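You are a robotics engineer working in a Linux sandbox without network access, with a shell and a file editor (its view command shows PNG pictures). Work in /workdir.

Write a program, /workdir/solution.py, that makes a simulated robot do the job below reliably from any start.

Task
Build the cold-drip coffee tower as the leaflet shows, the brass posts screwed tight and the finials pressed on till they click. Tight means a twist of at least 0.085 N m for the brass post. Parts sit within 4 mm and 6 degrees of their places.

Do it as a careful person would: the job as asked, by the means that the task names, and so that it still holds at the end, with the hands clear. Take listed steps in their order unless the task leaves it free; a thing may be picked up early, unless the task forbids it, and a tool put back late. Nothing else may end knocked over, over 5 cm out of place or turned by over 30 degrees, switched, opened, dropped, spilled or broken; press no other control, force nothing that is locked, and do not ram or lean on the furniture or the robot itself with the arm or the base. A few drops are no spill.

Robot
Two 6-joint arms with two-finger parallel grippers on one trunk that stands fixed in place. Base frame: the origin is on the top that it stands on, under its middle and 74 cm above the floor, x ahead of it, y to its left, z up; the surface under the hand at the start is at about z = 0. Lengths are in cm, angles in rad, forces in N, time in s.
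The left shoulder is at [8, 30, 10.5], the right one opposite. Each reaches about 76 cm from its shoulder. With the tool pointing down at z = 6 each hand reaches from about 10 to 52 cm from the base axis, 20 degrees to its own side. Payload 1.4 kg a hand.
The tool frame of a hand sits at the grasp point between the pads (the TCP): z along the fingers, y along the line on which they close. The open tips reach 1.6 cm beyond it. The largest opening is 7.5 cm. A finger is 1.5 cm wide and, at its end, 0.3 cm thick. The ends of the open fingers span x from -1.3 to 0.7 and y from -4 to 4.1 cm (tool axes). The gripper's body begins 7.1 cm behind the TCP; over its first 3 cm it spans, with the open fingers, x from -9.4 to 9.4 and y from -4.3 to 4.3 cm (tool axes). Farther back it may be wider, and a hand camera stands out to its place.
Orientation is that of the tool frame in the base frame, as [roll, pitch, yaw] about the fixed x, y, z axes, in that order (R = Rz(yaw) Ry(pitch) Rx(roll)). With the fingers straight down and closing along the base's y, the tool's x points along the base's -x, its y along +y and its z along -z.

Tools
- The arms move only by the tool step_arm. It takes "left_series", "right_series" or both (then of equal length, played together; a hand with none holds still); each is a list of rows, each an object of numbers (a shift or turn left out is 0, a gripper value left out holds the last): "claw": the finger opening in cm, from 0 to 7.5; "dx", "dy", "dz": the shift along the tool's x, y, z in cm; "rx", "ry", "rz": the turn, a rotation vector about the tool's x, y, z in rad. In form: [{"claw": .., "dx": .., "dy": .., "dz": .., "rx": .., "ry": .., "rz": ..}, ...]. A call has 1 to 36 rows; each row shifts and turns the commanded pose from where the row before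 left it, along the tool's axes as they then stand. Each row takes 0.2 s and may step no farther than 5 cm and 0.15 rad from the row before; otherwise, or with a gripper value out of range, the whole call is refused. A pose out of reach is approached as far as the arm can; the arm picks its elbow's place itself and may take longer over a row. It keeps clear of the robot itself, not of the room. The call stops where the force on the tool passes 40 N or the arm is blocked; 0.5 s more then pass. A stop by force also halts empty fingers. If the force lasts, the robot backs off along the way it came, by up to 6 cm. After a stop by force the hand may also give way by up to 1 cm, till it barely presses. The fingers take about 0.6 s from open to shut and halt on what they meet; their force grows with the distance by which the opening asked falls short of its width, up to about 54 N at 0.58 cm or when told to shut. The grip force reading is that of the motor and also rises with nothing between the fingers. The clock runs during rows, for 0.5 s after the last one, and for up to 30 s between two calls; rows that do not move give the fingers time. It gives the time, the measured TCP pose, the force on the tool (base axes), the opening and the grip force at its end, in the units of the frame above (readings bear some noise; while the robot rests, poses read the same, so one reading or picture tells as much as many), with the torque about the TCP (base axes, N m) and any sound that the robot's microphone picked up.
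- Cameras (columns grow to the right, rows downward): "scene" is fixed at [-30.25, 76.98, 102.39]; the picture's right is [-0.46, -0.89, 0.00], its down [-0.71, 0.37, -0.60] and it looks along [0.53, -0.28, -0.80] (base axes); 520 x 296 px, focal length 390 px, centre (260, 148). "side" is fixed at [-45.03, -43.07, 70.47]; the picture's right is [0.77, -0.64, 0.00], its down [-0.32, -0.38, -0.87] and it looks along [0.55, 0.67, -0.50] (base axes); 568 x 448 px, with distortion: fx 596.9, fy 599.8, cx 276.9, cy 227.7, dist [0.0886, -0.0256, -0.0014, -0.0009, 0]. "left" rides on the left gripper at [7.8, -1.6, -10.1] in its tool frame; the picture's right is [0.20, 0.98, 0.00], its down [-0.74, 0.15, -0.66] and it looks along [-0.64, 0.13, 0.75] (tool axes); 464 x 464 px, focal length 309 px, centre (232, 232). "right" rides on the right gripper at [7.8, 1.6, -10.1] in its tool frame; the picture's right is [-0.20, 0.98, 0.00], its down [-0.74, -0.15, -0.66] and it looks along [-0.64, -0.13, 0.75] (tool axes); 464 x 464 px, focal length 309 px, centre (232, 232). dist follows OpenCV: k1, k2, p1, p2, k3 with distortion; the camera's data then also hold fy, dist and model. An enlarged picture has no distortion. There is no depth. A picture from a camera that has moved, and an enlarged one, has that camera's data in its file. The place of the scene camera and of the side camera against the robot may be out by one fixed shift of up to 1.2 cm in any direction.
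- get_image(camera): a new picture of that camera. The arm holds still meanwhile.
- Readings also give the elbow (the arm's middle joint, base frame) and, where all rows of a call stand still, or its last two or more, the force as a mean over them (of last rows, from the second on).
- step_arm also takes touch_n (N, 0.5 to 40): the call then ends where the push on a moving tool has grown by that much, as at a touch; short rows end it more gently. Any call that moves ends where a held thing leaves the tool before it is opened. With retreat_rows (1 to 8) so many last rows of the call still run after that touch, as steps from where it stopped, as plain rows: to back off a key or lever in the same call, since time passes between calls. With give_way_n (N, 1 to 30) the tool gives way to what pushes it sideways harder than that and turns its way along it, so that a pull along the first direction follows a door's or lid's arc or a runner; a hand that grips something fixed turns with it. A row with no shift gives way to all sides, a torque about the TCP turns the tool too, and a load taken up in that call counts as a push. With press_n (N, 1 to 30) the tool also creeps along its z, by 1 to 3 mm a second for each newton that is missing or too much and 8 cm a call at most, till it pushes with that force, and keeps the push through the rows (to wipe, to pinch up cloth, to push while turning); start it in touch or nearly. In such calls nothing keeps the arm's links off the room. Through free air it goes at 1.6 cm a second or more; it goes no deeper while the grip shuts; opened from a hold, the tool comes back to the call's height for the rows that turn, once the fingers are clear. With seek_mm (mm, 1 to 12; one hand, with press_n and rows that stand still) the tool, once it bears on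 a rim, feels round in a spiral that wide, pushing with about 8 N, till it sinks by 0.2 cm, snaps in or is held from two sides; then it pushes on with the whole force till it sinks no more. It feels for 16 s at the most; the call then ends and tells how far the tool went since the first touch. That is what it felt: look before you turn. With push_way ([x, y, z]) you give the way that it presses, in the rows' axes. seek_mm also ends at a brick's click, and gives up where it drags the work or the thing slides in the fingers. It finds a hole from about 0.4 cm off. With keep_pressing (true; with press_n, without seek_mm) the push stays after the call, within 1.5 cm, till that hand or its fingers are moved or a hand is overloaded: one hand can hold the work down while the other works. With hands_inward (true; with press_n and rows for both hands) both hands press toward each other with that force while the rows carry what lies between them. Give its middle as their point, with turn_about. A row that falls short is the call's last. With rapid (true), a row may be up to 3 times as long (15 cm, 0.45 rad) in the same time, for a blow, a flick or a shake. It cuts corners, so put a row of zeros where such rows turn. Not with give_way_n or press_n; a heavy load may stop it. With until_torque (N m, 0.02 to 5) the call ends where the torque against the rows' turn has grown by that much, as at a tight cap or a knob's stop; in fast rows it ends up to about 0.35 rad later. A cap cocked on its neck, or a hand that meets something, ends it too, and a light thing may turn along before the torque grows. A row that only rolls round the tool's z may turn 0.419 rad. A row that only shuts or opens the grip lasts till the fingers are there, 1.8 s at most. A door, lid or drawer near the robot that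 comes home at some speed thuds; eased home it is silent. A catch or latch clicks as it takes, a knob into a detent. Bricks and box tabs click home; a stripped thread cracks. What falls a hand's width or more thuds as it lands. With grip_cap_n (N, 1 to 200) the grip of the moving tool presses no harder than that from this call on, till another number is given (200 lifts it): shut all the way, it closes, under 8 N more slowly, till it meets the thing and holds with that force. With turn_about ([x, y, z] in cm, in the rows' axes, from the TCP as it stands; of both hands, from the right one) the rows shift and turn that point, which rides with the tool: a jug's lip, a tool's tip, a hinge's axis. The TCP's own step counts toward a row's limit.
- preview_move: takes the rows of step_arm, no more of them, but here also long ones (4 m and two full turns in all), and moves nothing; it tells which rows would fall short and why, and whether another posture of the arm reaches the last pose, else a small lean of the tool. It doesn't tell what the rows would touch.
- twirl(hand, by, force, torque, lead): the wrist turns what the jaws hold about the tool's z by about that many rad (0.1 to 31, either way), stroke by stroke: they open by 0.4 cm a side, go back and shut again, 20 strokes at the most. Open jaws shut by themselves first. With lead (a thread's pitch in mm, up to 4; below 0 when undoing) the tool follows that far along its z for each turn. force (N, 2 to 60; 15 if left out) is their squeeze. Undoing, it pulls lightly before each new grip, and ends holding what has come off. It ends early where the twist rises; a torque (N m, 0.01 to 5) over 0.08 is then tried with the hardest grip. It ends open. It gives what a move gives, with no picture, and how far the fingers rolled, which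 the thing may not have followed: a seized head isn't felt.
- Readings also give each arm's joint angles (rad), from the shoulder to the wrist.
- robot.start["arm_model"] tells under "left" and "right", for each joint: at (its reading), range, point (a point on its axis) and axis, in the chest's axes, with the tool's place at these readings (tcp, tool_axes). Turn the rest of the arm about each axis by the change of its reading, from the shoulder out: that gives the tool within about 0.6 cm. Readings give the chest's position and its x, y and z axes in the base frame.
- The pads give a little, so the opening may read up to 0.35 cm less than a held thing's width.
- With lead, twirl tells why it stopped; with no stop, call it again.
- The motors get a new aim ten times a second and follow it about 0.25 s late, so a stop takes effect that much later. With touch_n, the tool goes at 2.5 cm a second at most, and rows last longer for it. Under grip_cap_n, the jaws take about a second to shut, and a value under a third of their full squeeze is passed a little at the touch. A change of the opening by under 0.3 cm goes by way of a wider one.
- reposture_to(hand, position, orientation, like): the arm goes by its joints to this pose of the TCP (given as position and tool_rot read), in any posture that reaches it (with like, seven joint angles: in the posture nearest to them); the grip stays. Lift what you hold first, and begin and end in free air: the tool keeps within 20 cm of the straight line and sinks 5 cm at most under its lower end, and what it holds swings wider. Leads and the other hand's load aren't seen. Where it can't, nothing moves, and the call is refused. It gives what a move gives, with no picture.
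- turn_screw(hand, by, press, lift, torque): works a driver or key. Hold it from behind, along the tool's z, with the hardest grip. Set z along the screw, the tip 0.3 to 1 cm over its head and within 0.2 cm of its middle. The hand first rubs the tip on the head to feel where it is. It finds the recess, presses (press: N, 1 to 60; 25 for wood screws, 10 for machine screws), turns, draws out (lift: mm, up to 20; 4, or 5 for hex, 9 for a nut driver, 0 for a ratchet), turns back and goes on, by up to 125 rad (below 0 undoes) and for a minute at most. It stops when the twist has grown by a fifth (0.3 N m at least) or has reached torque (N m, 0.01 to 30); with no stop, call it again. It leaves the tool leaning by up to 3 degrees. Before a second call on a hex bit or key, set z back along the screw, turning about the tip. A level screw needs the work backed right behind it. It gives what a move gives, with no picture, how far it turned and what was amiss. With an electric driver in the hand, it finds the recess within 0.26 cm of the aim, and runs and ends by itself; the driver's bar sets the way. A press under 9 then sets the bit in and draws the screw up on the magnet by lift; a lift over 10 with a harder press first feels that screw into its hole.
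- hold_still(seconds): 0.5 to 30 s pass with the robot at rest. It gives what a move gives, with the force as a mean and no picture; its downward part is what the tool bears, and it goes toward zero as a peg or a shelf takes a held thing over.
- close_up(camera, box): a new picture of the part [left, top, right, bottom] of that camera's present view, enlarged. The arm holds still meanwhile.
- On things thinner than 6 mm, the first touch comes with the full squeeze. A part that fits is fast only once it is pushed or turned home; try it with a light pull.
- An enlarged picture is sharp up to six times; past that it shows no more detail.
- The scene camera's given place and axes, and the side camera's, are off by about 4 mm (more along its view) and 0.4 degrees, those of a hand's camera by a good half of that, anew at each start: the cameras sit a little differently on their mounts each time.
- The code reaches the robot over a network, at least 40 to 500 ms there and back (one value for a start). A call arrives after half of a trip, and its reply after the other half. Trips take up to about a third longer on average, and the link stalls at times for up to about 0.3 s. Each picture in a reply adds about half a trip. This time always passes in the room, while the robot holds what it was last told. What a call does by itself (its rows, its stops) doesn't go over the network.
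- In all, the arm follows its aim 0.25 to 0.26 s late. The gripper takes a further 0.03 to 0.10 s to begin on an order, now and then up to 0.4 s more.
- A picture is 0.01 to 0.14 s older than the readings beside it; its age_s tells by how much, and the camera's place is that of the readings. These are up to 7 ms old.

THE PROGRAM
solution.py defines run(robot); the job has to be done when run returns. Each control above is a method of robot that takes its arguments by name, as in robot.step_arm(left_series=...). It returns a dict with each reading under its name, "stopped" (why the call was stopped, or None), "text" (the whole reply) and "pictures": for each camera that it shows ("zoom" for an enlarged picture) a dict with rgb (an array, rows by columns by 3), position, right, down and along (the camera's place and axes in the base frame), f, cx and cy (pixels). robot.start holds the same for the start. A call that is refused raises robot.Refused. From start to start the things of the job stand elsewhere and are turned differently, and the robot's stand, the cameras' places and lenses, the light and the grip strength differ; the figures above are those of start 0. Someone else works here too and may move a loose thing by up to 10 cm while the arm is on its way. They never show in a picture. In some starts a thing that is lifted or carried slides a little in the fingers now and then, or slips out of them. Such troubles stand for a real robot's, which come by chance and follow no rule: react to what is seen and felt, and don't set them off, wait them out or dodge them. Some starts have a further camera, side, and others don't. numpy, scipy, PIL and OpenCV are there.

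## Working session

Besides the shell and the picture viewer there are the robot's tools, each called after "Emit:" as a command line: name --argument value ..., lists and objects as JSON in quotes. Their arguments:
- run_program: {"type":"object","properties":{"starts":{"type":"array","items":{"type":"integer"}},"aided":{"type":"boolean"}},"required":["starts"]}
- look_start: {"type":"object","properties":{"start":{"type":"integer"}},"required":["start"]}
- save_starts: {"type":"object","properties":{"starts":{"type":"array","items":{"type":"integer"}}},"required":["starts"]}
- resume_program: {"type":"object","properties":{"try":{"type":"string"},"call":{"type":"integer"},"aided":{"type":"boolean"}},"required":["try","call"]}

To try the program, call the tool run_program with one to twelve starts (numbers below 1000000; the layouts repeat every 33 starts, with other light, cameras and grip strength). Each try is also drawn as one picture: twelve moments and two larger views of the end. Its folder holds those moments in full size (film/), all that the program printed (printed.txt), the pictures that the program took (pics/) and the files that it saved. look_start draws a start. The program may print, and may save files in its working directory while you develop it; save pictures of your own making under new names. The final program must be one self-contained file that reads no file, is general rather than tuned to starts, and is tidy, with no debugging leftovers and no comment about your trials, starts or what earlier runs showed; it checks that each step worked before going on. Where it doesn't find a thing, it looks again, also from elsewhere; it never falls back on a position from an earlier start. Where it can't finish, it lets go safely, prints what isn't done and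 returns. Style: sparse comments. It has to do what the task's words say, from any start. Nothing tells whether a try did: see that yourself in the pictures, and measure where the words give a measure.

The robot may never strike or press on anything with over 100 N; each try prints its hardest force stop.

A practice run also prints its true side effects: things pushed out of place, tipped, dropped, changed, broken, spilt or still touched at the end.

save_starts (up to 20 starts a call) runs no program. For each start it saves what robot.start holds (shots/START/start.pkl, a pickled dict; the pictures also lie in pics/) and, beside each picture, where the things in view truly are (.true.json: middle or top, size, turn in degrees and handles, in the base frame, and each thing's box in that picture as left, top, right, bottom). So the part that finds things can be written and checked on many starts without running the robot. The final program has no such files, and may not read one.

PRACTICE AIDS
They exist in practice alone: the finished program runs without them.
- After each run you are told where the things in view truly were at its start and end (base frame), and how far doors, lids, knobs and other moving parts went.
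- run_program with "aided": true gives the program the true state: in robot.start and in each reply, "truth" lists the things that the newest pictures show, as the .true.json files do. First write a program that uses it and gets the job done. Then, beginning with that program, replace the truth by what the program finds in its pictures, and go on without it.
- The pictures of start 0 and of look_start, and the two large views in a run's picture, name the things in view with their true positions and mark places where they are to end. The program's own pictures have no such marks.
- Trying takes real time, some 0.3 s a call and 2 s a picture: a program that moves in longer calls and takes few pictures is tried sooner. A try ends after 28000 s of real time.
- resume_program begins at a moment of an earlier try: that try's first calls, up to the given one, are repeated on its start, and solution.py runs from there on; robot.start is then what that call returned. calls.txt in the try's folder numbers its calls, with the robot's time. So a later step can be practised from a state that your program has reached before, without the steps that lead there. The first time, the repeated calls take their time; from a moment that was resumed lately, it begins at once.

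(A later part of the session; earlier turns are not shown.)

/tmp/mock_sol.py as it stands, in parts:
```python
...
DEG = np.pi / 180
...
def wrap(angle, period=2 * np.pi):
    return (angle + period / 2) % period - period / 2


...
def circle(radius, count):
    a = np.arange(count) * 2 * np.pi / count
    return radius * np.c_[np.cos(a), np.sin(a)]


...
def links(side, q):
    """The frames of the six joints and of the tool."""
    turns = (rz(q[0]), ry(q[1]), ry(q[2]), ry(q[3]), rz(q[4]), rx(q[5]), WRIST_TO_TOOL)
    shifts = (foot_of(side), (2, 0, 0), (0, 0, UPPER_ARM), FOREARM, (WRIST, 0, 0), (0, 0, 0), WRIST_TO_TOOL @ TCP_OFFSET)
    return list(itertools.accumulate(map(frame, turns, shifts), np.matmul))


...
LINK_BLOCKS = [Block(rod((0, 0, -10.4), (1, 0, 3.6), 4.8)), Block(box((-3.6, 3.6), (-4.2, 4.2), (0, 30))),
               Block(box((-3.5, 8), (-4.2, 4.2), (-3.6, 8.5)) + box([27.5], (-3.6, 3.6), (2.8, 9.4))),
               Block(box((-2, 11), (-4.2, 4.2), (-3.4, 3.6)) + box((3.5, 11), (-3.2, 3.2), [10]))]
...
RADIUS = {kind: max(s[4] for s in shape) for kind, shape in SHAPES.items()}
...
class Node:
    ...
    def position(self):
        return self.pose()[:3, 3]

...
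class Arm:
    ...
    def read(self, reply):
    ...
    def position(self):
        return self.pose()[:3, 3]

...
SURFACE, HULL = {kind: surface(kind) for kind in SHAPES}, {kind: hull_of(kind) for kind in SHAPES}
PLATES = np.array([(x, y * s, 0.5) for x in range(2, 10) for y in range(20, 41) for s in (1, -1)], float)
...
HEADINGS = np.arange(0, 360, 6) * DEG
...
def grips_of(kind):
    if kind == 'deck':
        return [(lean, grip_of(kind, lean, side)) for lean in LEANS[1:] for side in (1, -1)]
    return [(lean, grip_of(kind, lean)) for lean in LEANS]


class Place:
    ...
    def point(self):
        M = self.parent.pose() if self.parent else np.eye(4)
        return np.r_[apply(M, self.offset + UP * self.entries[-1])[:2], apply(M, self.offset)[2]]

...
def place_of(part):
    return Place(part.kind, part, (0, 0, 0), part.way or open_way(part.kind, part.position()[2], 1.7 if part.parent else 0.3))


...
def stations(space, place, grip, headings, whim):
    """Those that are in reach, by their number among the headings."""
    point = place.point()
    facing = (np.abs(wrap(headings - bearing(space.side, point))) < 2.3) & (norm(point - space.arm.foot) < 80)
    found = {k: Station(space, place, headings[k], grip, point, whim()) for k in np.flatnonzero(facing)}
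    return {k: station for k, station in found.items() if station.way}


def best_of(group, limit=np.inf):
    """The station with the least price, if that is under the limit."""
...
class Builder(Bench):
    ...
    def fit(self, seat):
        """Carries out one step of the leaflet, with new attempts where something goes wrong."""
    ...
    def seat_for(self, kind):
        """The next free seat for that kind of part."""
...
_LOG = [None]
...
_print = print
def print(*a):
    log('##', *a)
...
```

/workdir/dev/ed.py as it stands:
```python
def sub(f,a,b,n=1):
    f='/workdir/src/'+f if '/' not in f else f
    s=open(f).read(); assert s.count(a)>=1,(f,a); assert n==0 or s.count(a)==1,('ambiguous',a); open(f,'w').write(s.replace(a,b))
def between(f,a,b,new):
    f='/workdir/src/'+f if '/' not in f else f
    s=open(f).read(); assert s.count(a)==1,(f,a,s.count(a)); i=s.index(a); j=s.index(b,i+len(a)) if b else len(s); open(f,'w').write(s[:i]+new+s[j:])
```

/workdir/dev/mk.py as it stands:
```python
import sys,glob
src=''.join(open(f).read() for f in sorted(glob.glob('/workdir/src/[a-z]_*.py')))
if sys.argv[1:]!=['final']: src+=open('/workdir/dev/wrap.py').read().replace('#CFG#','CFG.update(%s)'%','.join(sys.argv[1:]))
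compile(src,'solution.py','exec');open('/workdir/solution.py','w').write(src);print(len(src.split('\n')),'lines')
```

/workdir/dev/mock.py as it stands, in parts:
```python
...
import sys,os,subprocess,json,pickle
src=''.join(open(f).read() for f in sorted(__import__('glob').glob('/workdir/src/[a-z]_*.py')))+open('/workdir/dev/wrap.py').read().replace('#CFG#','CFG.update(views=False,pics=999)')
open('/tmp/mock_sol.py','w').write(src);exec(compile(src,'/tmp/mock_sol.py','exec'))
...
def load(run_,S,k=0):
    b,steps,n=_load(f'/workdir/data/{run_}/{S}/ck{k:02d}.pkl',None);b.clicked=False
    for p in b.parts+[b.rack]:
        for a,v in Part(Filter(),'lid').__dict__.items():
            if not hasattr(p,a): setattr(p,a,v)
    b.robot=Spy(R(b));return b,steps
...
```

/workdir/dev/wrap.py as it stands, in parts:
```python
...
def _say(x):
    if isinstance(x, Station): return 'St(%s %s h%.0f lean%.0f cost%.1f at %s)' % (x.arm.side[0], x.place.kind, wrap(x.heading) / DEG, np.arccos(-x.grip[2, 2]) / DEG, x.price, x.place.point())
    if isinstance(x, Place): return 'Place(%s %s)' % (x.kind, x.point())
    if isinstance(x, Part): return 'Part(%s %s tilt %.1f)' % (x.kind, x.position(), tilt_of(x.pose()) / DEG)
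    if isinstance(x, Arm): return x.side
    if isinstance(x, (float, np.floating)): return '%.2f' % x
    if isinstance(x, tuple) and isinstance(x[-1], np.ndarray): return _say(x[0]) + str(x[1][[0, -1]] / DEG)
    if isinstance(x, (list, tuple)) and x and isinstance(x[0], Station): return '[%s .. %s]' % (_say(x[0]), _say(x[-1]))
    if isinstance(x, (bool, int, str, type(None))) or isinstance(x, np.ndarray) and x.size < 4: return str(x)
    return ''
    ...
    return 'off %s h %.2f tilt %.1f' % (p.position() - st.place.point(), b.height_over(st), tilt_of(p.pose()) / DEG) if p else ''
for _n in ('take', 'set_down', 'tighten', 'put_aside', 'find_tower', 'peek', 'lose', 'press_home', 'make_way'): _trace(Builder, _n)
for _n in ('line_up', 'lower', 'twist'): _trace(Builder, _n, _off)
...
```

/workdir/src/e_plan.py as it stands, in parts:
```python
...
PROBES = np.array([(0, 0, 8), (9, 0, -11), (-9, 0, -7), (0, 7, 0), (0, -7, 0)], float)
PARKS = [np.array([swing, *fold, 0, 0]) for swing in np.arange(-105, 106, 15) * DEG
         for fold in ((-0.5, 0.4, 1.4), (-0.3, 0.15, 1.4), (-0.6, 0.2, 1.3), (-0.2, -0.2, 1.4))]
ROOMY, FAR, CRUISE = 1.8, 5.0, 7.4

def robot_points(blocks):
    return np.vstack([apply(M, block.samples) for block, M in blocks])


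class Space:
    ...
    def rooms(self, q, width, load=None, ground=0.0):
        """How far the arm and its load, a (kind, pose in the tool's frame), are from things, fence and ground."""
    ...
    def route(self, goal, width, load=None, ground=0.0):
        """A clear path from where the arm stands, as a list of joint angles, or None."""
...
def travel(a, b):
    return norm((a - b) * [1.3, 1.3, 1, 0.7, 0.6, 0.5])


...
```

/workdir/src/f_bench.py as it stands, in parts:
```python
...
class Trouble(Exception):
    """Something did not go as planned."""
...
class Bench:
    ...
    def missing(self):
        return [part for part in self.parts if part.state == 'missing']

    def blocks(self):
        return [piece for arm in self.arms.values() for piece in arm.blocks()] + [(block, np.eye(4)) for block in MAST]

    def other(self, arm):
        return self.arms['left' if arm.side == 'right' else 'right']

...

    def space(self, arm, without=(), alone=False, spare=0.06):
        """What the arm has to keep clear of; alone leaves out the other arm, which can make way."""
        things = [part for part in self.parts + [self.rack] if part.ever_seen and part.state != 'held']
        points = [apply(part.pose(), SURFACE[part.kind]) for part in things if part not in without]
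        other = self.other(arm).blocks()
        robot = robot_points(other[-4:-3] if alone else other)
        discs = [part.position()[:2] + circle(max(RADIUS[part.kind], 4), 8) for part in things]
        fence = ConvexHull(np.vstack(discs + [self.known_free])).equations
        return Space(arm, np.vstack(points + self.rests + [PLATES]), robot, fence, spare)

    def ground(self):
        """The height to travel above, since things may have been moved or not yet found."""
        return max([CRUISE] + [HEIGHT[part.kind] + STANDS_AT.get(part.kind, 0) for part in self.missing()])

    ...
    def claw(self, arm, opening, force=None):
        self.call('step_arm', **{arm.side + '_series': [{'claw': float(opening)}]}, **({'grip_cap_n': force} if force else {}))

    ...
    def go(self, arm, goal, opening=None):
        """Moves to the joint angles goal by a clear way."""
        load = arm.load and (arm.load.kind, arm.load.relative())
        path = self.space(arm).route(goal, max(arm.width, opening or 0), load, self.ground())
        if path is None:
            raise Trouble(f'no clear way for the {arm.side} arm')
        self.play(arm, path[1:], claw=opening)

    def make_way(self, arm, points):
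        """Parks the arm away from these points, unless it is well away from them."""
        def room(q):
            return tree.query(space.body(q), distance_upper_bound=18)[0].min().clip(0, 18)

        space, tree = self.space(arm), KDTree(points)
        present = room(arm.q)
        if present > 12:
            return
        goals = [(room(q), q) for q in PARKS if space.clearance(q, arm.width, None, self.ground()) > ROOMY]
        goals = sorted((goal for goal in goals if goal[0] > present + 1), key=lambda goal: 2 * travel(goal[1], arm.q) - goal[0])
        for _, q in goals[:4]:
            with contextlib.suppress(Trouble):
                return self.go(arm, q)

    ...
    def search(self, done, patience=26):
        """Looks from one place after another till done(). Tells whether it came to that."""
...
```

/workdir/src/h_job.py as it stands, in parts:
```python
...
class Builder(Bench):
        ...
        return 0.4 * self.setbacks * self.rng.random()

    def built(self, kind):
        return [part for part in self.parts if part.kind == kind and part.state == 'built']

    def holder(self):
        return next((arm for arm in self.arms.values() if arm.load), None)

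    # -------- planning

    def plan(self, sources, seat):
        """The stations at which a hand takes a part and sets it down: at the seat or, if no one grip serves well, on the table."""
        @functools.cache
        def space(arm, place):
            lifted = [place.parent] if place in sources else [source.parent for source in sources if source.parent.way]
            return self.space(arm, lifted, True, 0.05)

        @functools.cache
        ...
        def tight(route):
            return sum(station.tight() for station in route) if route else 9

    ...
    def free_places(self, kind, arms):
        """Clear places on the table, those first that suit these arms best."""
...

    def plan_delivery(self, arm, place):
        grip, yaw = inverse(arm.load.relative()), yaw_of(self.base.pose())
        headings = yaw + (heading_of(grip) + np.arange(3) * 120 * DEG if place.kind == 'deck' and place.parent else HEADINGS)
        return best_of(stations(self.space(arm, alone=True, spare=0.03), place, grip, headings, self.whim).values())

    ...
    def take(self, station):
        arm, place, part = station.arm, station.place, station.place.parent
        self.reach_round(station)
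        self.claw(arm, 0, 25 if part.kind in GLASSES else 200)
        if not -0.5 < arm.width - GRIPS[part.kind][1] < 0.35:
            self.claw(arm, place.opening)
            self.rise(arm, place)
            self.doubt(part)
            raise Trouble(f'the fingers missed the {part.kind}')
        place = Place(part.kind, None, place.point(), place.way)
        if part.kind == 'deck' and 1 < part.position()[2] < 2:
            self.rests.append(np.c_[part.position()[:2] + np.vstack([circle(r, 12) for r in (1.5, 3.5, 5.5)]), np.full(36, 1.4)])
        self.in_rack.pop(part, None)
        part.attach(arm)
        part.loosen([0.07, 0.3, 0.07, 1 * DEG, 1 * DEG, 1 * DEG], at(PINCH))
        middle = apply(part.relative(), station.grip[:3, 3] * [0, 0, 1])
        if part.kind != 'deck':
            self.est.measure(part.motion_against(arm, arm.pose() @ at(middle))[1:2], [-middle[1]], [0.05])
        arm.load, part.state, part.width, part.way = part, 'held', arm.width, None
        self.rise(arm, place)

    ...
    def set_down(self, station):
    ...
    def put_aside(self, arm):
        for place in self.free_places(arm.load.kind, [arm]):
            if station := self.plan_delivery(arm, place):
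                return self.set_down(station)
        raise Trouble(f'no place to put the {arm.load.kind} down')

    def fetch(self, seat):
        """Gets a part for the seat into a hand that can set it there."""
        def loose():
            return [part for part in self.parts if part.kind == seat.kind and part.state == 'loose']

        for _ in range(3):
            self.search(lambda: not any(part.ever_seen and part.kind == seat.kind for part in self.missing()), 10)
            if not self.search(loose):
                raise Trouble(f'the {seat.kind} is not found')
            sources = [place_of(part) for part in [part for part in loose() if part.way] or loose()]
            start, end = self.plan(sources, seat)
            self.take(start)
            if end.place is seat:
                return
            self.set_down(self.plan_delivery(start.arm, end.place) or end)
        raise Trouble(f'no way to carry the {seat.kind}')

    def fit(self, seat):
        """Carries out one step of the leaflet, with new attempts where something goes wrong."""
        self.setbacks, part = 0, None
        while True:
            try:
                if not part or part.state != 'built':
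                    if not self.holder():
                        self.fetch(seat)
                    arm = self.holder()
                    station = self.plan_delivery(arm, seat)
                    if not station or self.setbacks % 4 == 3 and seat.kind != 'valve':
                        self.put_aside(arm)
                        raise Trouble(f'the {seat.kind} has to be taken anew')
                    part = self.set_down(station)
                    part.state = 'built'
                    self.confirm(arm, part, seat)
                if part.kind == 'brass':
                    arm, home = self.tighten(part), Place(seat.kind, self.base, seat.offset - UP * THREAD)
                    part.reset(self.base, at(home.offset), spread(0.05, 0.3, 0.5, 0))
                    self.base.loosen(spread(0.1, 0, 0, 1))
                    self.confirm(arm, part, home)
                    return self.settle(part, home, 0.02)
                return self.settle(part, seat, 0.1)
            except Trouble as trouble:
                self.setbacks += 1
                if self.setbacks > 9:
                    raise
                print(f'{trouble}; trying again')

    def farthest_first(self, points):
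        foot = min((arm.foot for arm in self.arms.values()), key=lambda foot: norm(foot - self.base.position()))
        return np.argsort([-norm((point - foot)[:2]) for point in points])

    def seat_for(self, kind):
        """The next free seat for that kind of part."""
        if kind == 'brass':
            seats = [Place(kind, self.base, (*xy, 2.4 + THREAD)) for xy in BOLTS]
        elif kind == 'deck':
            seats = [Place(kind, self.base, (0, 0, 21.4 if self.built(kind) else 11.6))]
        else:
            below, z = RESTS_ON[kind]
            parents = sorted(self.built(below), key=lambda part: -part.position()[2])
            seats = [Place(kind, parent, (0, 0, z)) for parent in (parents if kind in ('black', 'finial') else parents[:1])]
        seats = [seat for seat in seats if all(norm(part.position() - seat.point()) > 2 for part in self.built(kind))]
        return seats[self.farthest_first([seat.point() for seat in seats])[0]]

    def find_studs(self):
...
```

```bash
cd /workdir; cat > /tmp/e2.py <<'EOF'
exec(open('/workdir/dev/ed.py').read())
sub('f_bench.py','''        other = self.other(arm).blocks()
        robot = robot_points(other[-4:-3] if alone else other)
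''','''        other = self.other(arm)
        robot = robot_points(zip(LINK_BLOCKS[:3], links(other.side, FOLDED)) if alone else other.blocks())
''')
sub('f_bench.py','alone leaves out the other arm, which can make way.','if alone, the other arm is taken to have made way.')
sub('e_plan.py','''PARKS = [np.array([swing, *fold, 0, 0]) for swing in np.arange(-105, 106, 15) * DEG
         for fold in ((-0.5, 0.4, 1.4), (-0.3, 0.15, 1.4), (-0.6, 0.2, 1.3), (-0.2, -0.2, 1.4))]
''','''FOLDED = np.array([0, -0.2, -0.2, 1.4, 0, 0])
PARKS = [np.array([swing, *fold, 0, 0]) for swing in np.arange(-105, 106, 15) * DEG
         for fold in (FOLDED[1:4], (-0.5, 0.4, 1.4), (-0.3, 0.15, 1.4), (-0.6, 0.2, 1.3))]
''')
sub('f_bench.py','''        goals = sorted((goal for goal in goals if goal[0] > present + 1), key=lambda goal: 2 * travel(goal[1], arm.q) - goal[0])
        for _, q in goals[:4]:
''','''        goals = [(travel(q, arm.q) - 5 * np.log1p(gap), q) for gap, q in goals if gap > 1.1 * present]
        for _, q in sorted(goals, key=lambda goal: goal[0])[:4]:
''')
EOF
python /tmp/e2.py
cat > /tmp/d2.py <<'EOF'
import sys;sys.argv=['x'];__name__='m'
exec(open('/workdir/dev/mock.py').read())
_LOG[0]=open('/dev/null','w');print=_print
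Builder.tighten=lambda b,p:b.arms['left']
b,steps=load('022','0',0)
try:
    while steps:
        seat=b.seat_for(steps[0]);b.fit(seat);steps.pop(0)
except Trouble as e:
    print(steps)
    for pl in [seat]+[place_of(p) for p in b.parts if p.kind==seat.kind and p.state=='loose']:
        print(pl.point())
        for arm in b.arms.values():
            sp=b.space(arm,[pl.parent] if pl is not seat else [],True,0.05)
            for lean,grip in grips_of(pl.kind):
                st=stations(sp,pl,grip,HEADINGS,lambda:0)
                if st:
                    s=max(st.values(),key=lambda s:s.rooms.min());print(arm.side,round(lean/DEG),len(st),s.rooms,round(s.heading/DEG),sp.rooms(s.way[len(s.rooms)-1][1],pl.opening))
EOF
OMP_NUM_THREADS=1 python /tmp/d2.py 2>&1 | uniq | head -60 | cut -c1-200
```

```text
no way to carry the finial; trying again
['finial', 'wide', 'valve', 'lid']
[33.   32.37 22.32]
left 28 11 [0.66 1.35 1.32 2.1 ] 348 [ 2.3  14.6  26.07]
left 34 15 [0.72 1.24 1.32 2.1 ] 42 [ 2.11 14.09 26.07]
left 40 17 [0.72 1.19 1.32 1.87] 36 [ 1.87 11.7  26.07]
left 45 17 [0.69 1.2  1.32 1.8 ] 6 [ 1.8   8.78 26.07]
left 50 18 [0.7  1.2  1.32 1.87] 6 [ 1.87  7.35 26.06]
left 56 18 [0.65 1.25 1.32 2.1 ] 330 [ 2.11 11.98 24.51]
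[54.21 41.64 -0.  ]
left 10 24 [-3.32] 42 [-3.32 -1.73  0.45]
left 16 25 [-2.54] 12 [-2.54 -0.12  0.45]
left 22 25 [-1.72] 324 [-1.72  0.45  0.45]
left 28 25 [-1.27] 330 [-1.27  0.37  0.45]
left 34 25 [-1.2] 342 [-1.2   1.53  0.45]
left 40 25 [-0.8] 72 [-0.8   0.25  0.45]
left 45 25 [-1.24] 78 [-1.24 -0.52  0.45]
left 50 25 [-1.68] 78 [-1.68 -0.5   0.44]
left 56 25 [-2.21] 78 [-2.21 -0.47 -1.11]
```

```bash
cd /workdir; cat > /tmp/e3.py <<'EOF'
exec(open('/workdir/dev/ed.py').read())
sub('f_bench.py','def space(self, arm, without=(), alone=False, spare=0.06):','def space(self, arm, without=(), alone=False, spare=0.06, coming=()):')
sub('f_bench.py','np.vstack(points + self.rests + [PLATES])','np.vstack([*points, *self.rests, *coming, PLATES])')
sub('h_job.py','''    def plan_delivery(''','''    def access(self, part, coming=()):
        """0 if a hand can take the part well with these further points in the way, 1 if barely, 2 if not at all."""
        place, grade = place_of(part), 2
        spaces = [self.space(arm, [part], True, 0.05, coming) for arm in self.nearest_arms(part)]
        for (_, grip), space in itertools.product(sorted(grips_of(part.kind), key=lambda grip: abs(grip[0] - 28 * DEG)), spaces):
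            if best := best_of(stations(space, place, grip, HEADINGS[::2], float).values()):
                grade = int(best.tight())
            if grade == 0:
                break
        return grade

    def plan_delivery(''')
sub('h_job.py','''    # -------- planning
''','''    def loose(self, kind):
        return [part for part in self.parts if part.kind == kind and part.state == 'loose']

    def nearest_arms(self, part):
        return sorted(self.arms.values(), key=lambda arm: norm(arm.foot - part.position()))

    # -------- planning
''')
between('h_job.py','    def fetch(','    def fit(','''    def carry(self, sources, place):
        """Takes a part for the place. Tells whether it is now in the hand; if not, it was set down on the way there."""
        start, end = self.plan(sources, place)
        self.take(start)
        if end.place.parent:
            return True
        self.set_down(self.plan_delivery(start.arm, end.place) or end)
        return False

    def clear_behind(self, seat):
        """Brings parts forward that could not be reached well once the seat is filled."""
        coming = [seat.point() + SURFACE[seat.kind]]
        for part in self.parts:
            if part.state == 'loose' and part.kind != 'valve' and not part.way and 0 < self.access(part, coming) > self.access(part):
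                for place in self.free_places(part.kind, self.nearest_arms(self.base)[:1])[:1]:
                    self.carry([place_of(part)], place)

    def fetch(self, seat):
        """Gets a part for the seat into a hand that can set it there."""
        for _ in range(3):
            self.search(lambda: not any(part.ever_seen and part.kind == seat.kind for part in self.missing()), 10)
            if not self.search(lambda: self.loose(seat.kind)):
                raise Trouble(f'the {seat.kind} is not found')
            parts = self.loose(seat.kind)
            if self.carry([place_of(part) for part in [part for part in parts if part.way] or parts], seat):
                return
        raise Trouble(f'no way to carry the {seat.kind}')

''')
sub('h_job.py','''                    if not self.holder():
                        self.fetch(seat)
''','''                    if self.holder() and self.holder().load.kind != seat.kind:
                        self.put_aside(self.holder())
                    if not self.holder():
                        if self.setbacks < 4:
                            self.clear_behind(seat)
                        self.fetch(seat)
''')
between('h_job.py','    def farthest_first(','    def seat_for','')
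sub('h_job.py','''        return seats[self.farthest_first([seat.point() for seat in seats])[0]]
''','''        return max(seats, key=lambda seat: norm((seat.point() - self.nearest_arms(self.base)[0].foot)[:2]))
''')
sub('/workdir/dev/wrap.py',"'press_home', 'make_way')","'press_home', 'carry')")
sub('/workdir/dev/wrap.py',"    if isinstance(x, (bool,","    if isinstance(x, list) and x and isinstance(x[0], Place): return _say(x[0])\n    if isinstance(x, (bool,")
EOF
python /tmp/e3.py
cat > dev/mocks.sh <<'EOF'
#!/bin/bash
# mocks.sh RUN S...
export OMP_NUM_THREADS=1; r=$1; shift
printf "%s\n" "$@" | xargs -P2 -n1 timeout 280 python /workdir/dev/mock.py $r 2>&1 | cut -c1-330
EOF
chmod +x dev/mocks.sh; dev/mocks.sh 022 0 1 2 3 4 5 6 7 8 9 11 12
```

```text
1 left [] calls 552 t 827.9 cpu 46 takes 21 []
0 left [] calls 538 t 815.7 cpu 55 takes 21 []
3 left [] calls 528 t 806.3 cpu 57 takes 21 ['## no clear way for the right arm; trying again']
2 left ['finial'] calls 428 t 670.0 cpu 87 takes 26 ['## no clear way for the right arm; trying again']
4 left ['valve'] calls 497 t 761.7 cpu 60 takes 28 ['## no clear way for the right arm; trying again']
5 left [] calls 549 t 827.7 cpu 46 takes 22 ['## the valve has to be taken in another way; trying again']
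6 left [] calls 501 t 752.4 cpu 48 takes 19 []
7 left [] calls 538 t 802.3 cpu 62 takes 21 []
8 left [] calls 540 t 802.9 cpu 55 takes 21 []
9 left [] calls 503 t 765.8 cpu 45 takes 19 []
11 left [] calls 515 t 778.9 cpu 39 takes 20 ['## the valve has to be taken in another way; trying again']
12 left [] calls 523 t 783.0 cpu 51 takes 20 []
```

```bash
cd /workdir; cat > /tmp/d3.py <<'EOF'
import sys;sys.argv=['x'];__name__='m'
exec(open('/workdir/dev/mock.py').read())
_LOG[0]=open('/dev/null','w');print=_print
Builder.tighten=lambda b,p:b.arms['right']
ap=Builder.approach
def approach(b,st,*a):
    try: ap(b,st,*a)
    except Trouble:
        arm=st.arm;sp=b.space(arm);o=b.other(arm)
        print(_say(st),'rooms',st.rooms,'goal',sp.rooms(st.top,7.5),sp.rooms(st.top,st.place.opening),'start',sp.rooms(arm.q,arm.width,None,7.4),'other',o.q,st.top,arm.q)
        raise
Builder.approach=approach
for S in ('4','3','2'):
    b,steps=load('022',S,0)
    try:
        while steps:
            b.fit(b.seat_for(steps[0]));steps.pop(0)
    except Trouble as e:_print(e)
    _print()
EOF
OMP_NUM_THREADS=1 python /tmp/d3.py 2>&1 | grep -v "^no clear"| awk '/^$/{n=0} n++<4' | cut -c1-400
```

```text
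St(r valve h102 lean45 cost1.6 at [21.61 27.94  1.14]) rooms [3.82 3.83 3.04 1.69 2.11 1.81 1.7  1.56] goal [-2.12 10.61 16.74] [-2.12 10.61 16.74] start [ 1.51  8.29 22.51] other [ 0.  -0.2 -0.2  1.4 -0.   0. ] [ 1.23  0.86 -1.06  0.94  0.44 -0.38] [ 0.68  0.25 -0.75  1.33  0.2  -0.2 ]
St(r valve h102 lean50 cost1.6 at [21.61 27.94  1.14]) rooms [3.82 3.94 3.52 1.69 2.86 2.22 1.8  1.69] goal [-2.05 10.48 16.74] [-2.05 10.48 16.74] start [ 1.51  8.29 22.51] other [ 0.  -0.2 -0.2  1.4 -0.   0. ] [ 1.23  0.81 -0.95  0.84  0.45 -0.37] [ 0.68  0.25 -0.75  1.33  0.2  -0.2 ]
St(r valve h90 lean56 cost1.8 at [21.61 27.94  1.14]) rooms [3.27 3.27 3.59 1.69 2.86 3.17 2.72 1.77] goal [-0.72 10.11 15.19] [-0.72 10.11 15.19] start [ 1.51  8.29 22.51] other [ 0.  -0.2 -0.2  1.4 -0.   0. ] [ 1.26  0.58 -0.48  0.44  0.29 -0.17] [ 0.68  0.25 -0.75  1.33  0.2  -0.2 ]
St(r valve h108 lean45 cost2.2 at [21.61 27.94  1.14]) rooms [3.82 3.5  3.25 1.69 2.79 2.69 1.67 2.24] goal [-2.32 10.34 16.44] [-2.32 10.34 16.44] start [ 1.51  8.29 22.51] other [ 0.  -0.2 -0.2  1.4 -0.   0. ] [ 1.19  0.79 -0.92  0.86  0.55 -0.47] [ 0.68  0.25 -0.75  1.33  0.2  -0.2 ]

St(r valve h72 lean40 cost1.2 at [26.78 20.67  1.15]) rooms [4.29 5.   5.   1.7  2.86 4.02 4.16 3.41] goal [-0.01 16.34 16.75] [ 0.17 16.34 16.75] start [ 1.52  9.13 22.52] other [ 0.  -0.2 -0.2  1.4 -0.   0. ] [ 1.19  0.61 -0.71  0.89  0.06  0.04] [ 0.47  0.14 -0.68  1.46  0.17 -0.15]

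St(r finial h84 lean50 cost4.8 at [49.38 18.28  0.  ]) rooms [0.44 0.81 0.87 1.12 1.12 0.87 0.81] goal [-0.06  2.86  8.1 ] [0.81 2.86 8.1 ] start [ 5.    3.89 19.62] other [ 0.26 -0.2  -0.2   1.4  -0.    0.  ] [ 0.72  1.1  -1.13  0.74  0.58 -0.43] [-0.  -0.2 -0.2  1.4  0.  -0. ]
St(r finial h78 lean50 cost4.9 at [49.38 18.28  0.  ]) rooms [0.44 0.66 0.66 0.56 0.78 0.77 0.77] goal [-0.02  4.38  8.1 ] [0.77 4.38 8.1 ] start [ 5.    3.89 19.62] other [ 0.26 -0.2  -0.2   1.4  -0.    0.  ] [ 0.73  0.98 -0.89  0.57  0.48 -0.34] [-0.  -0.2 -0.2  1.4  0.  -0. ]
St(r finial h78 lean50 cost5.1 at [49.38 18.28  0.  ]) rooms [0.44 0.66 0.66 0.56 0.78 0.77 0.77] goal [-0.02  4.38  8.1 ] [0.77 4.38 8.1 ] start [ 5.    3.89 19.62] other [ 0.26 -0.2  -0.2   1.4  -0.    0.  ] [ 0.73  0.98 -0.89  0.57  0.48 -0.34] [-0.  -0.2 -0.2  1.4  0.  -0. ]
```

```bash
cd /workdir; cat > /tmp/e4.py <<'EOF'
exec(open('/workdir/dev/ed.py').read())
sub('e_plan.py','FOLDED = np.array([0, -0.2, -0.2, 1.4, 0, 0])','FOLDED = np.array([0, -0.15, -0.85, 1.25, 0, 0])')
sub('e_plan.py','(FOLDED[1:4], (-0.5, 0.4, 1.4), (-0.3, 0.15, 1.4), (-0.6, 0.2, 1.3))','(FOLDED[1:4], (-0.2, -0.2, 1.4), (-0.3, 0.15, 1.4), (-0.6, 0.2, 1.3))')
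sub('f_bench.py','''route(goal, max(arm.width, opening or 0), load, self.ground())
        if path is None:
            raise Trouble(f'no clear way for the {arm.side} arm')
''','''route(goal, opening or arm.width, load, self.ground())
        if path is None:
            raise Trouble(f'no clear way for the {arm.side} arm')
        if opening and opening < arm.width - 1:
            self.claw(arm, opening)
''')
sub('h_job.py','''        self.in_rack.pop(part, None)
''','''        self.in_rack.pop(part, None)
        self.known_free += list(part.position()[:2] + circle(max(RADIUS[part.kind], 4), 8))
''')
EOF
python /tmp/e4.py; dev/mocks.sh 022 2 3 4 5 11 1
```

```text
2 left [] calls 524 t 789.3 cpu 55 takes 20 []
3 left [] calls 534 t 818.5 cpu 57 takes 20 []
5 left [] calls 552 t 828.1 cpu 57 takes 21 []
4 left [] calls 549 t 825.4 cpu 69 takes 20 []
11 left [] calls 515 t 777.2 cpu 43 takes 19 []
1 left [] calls 557 t 823.8 cpu 41 takes 21 []
```

```bash
cd /workdir; python dev/mk.py
```

```text
2206 lines
```

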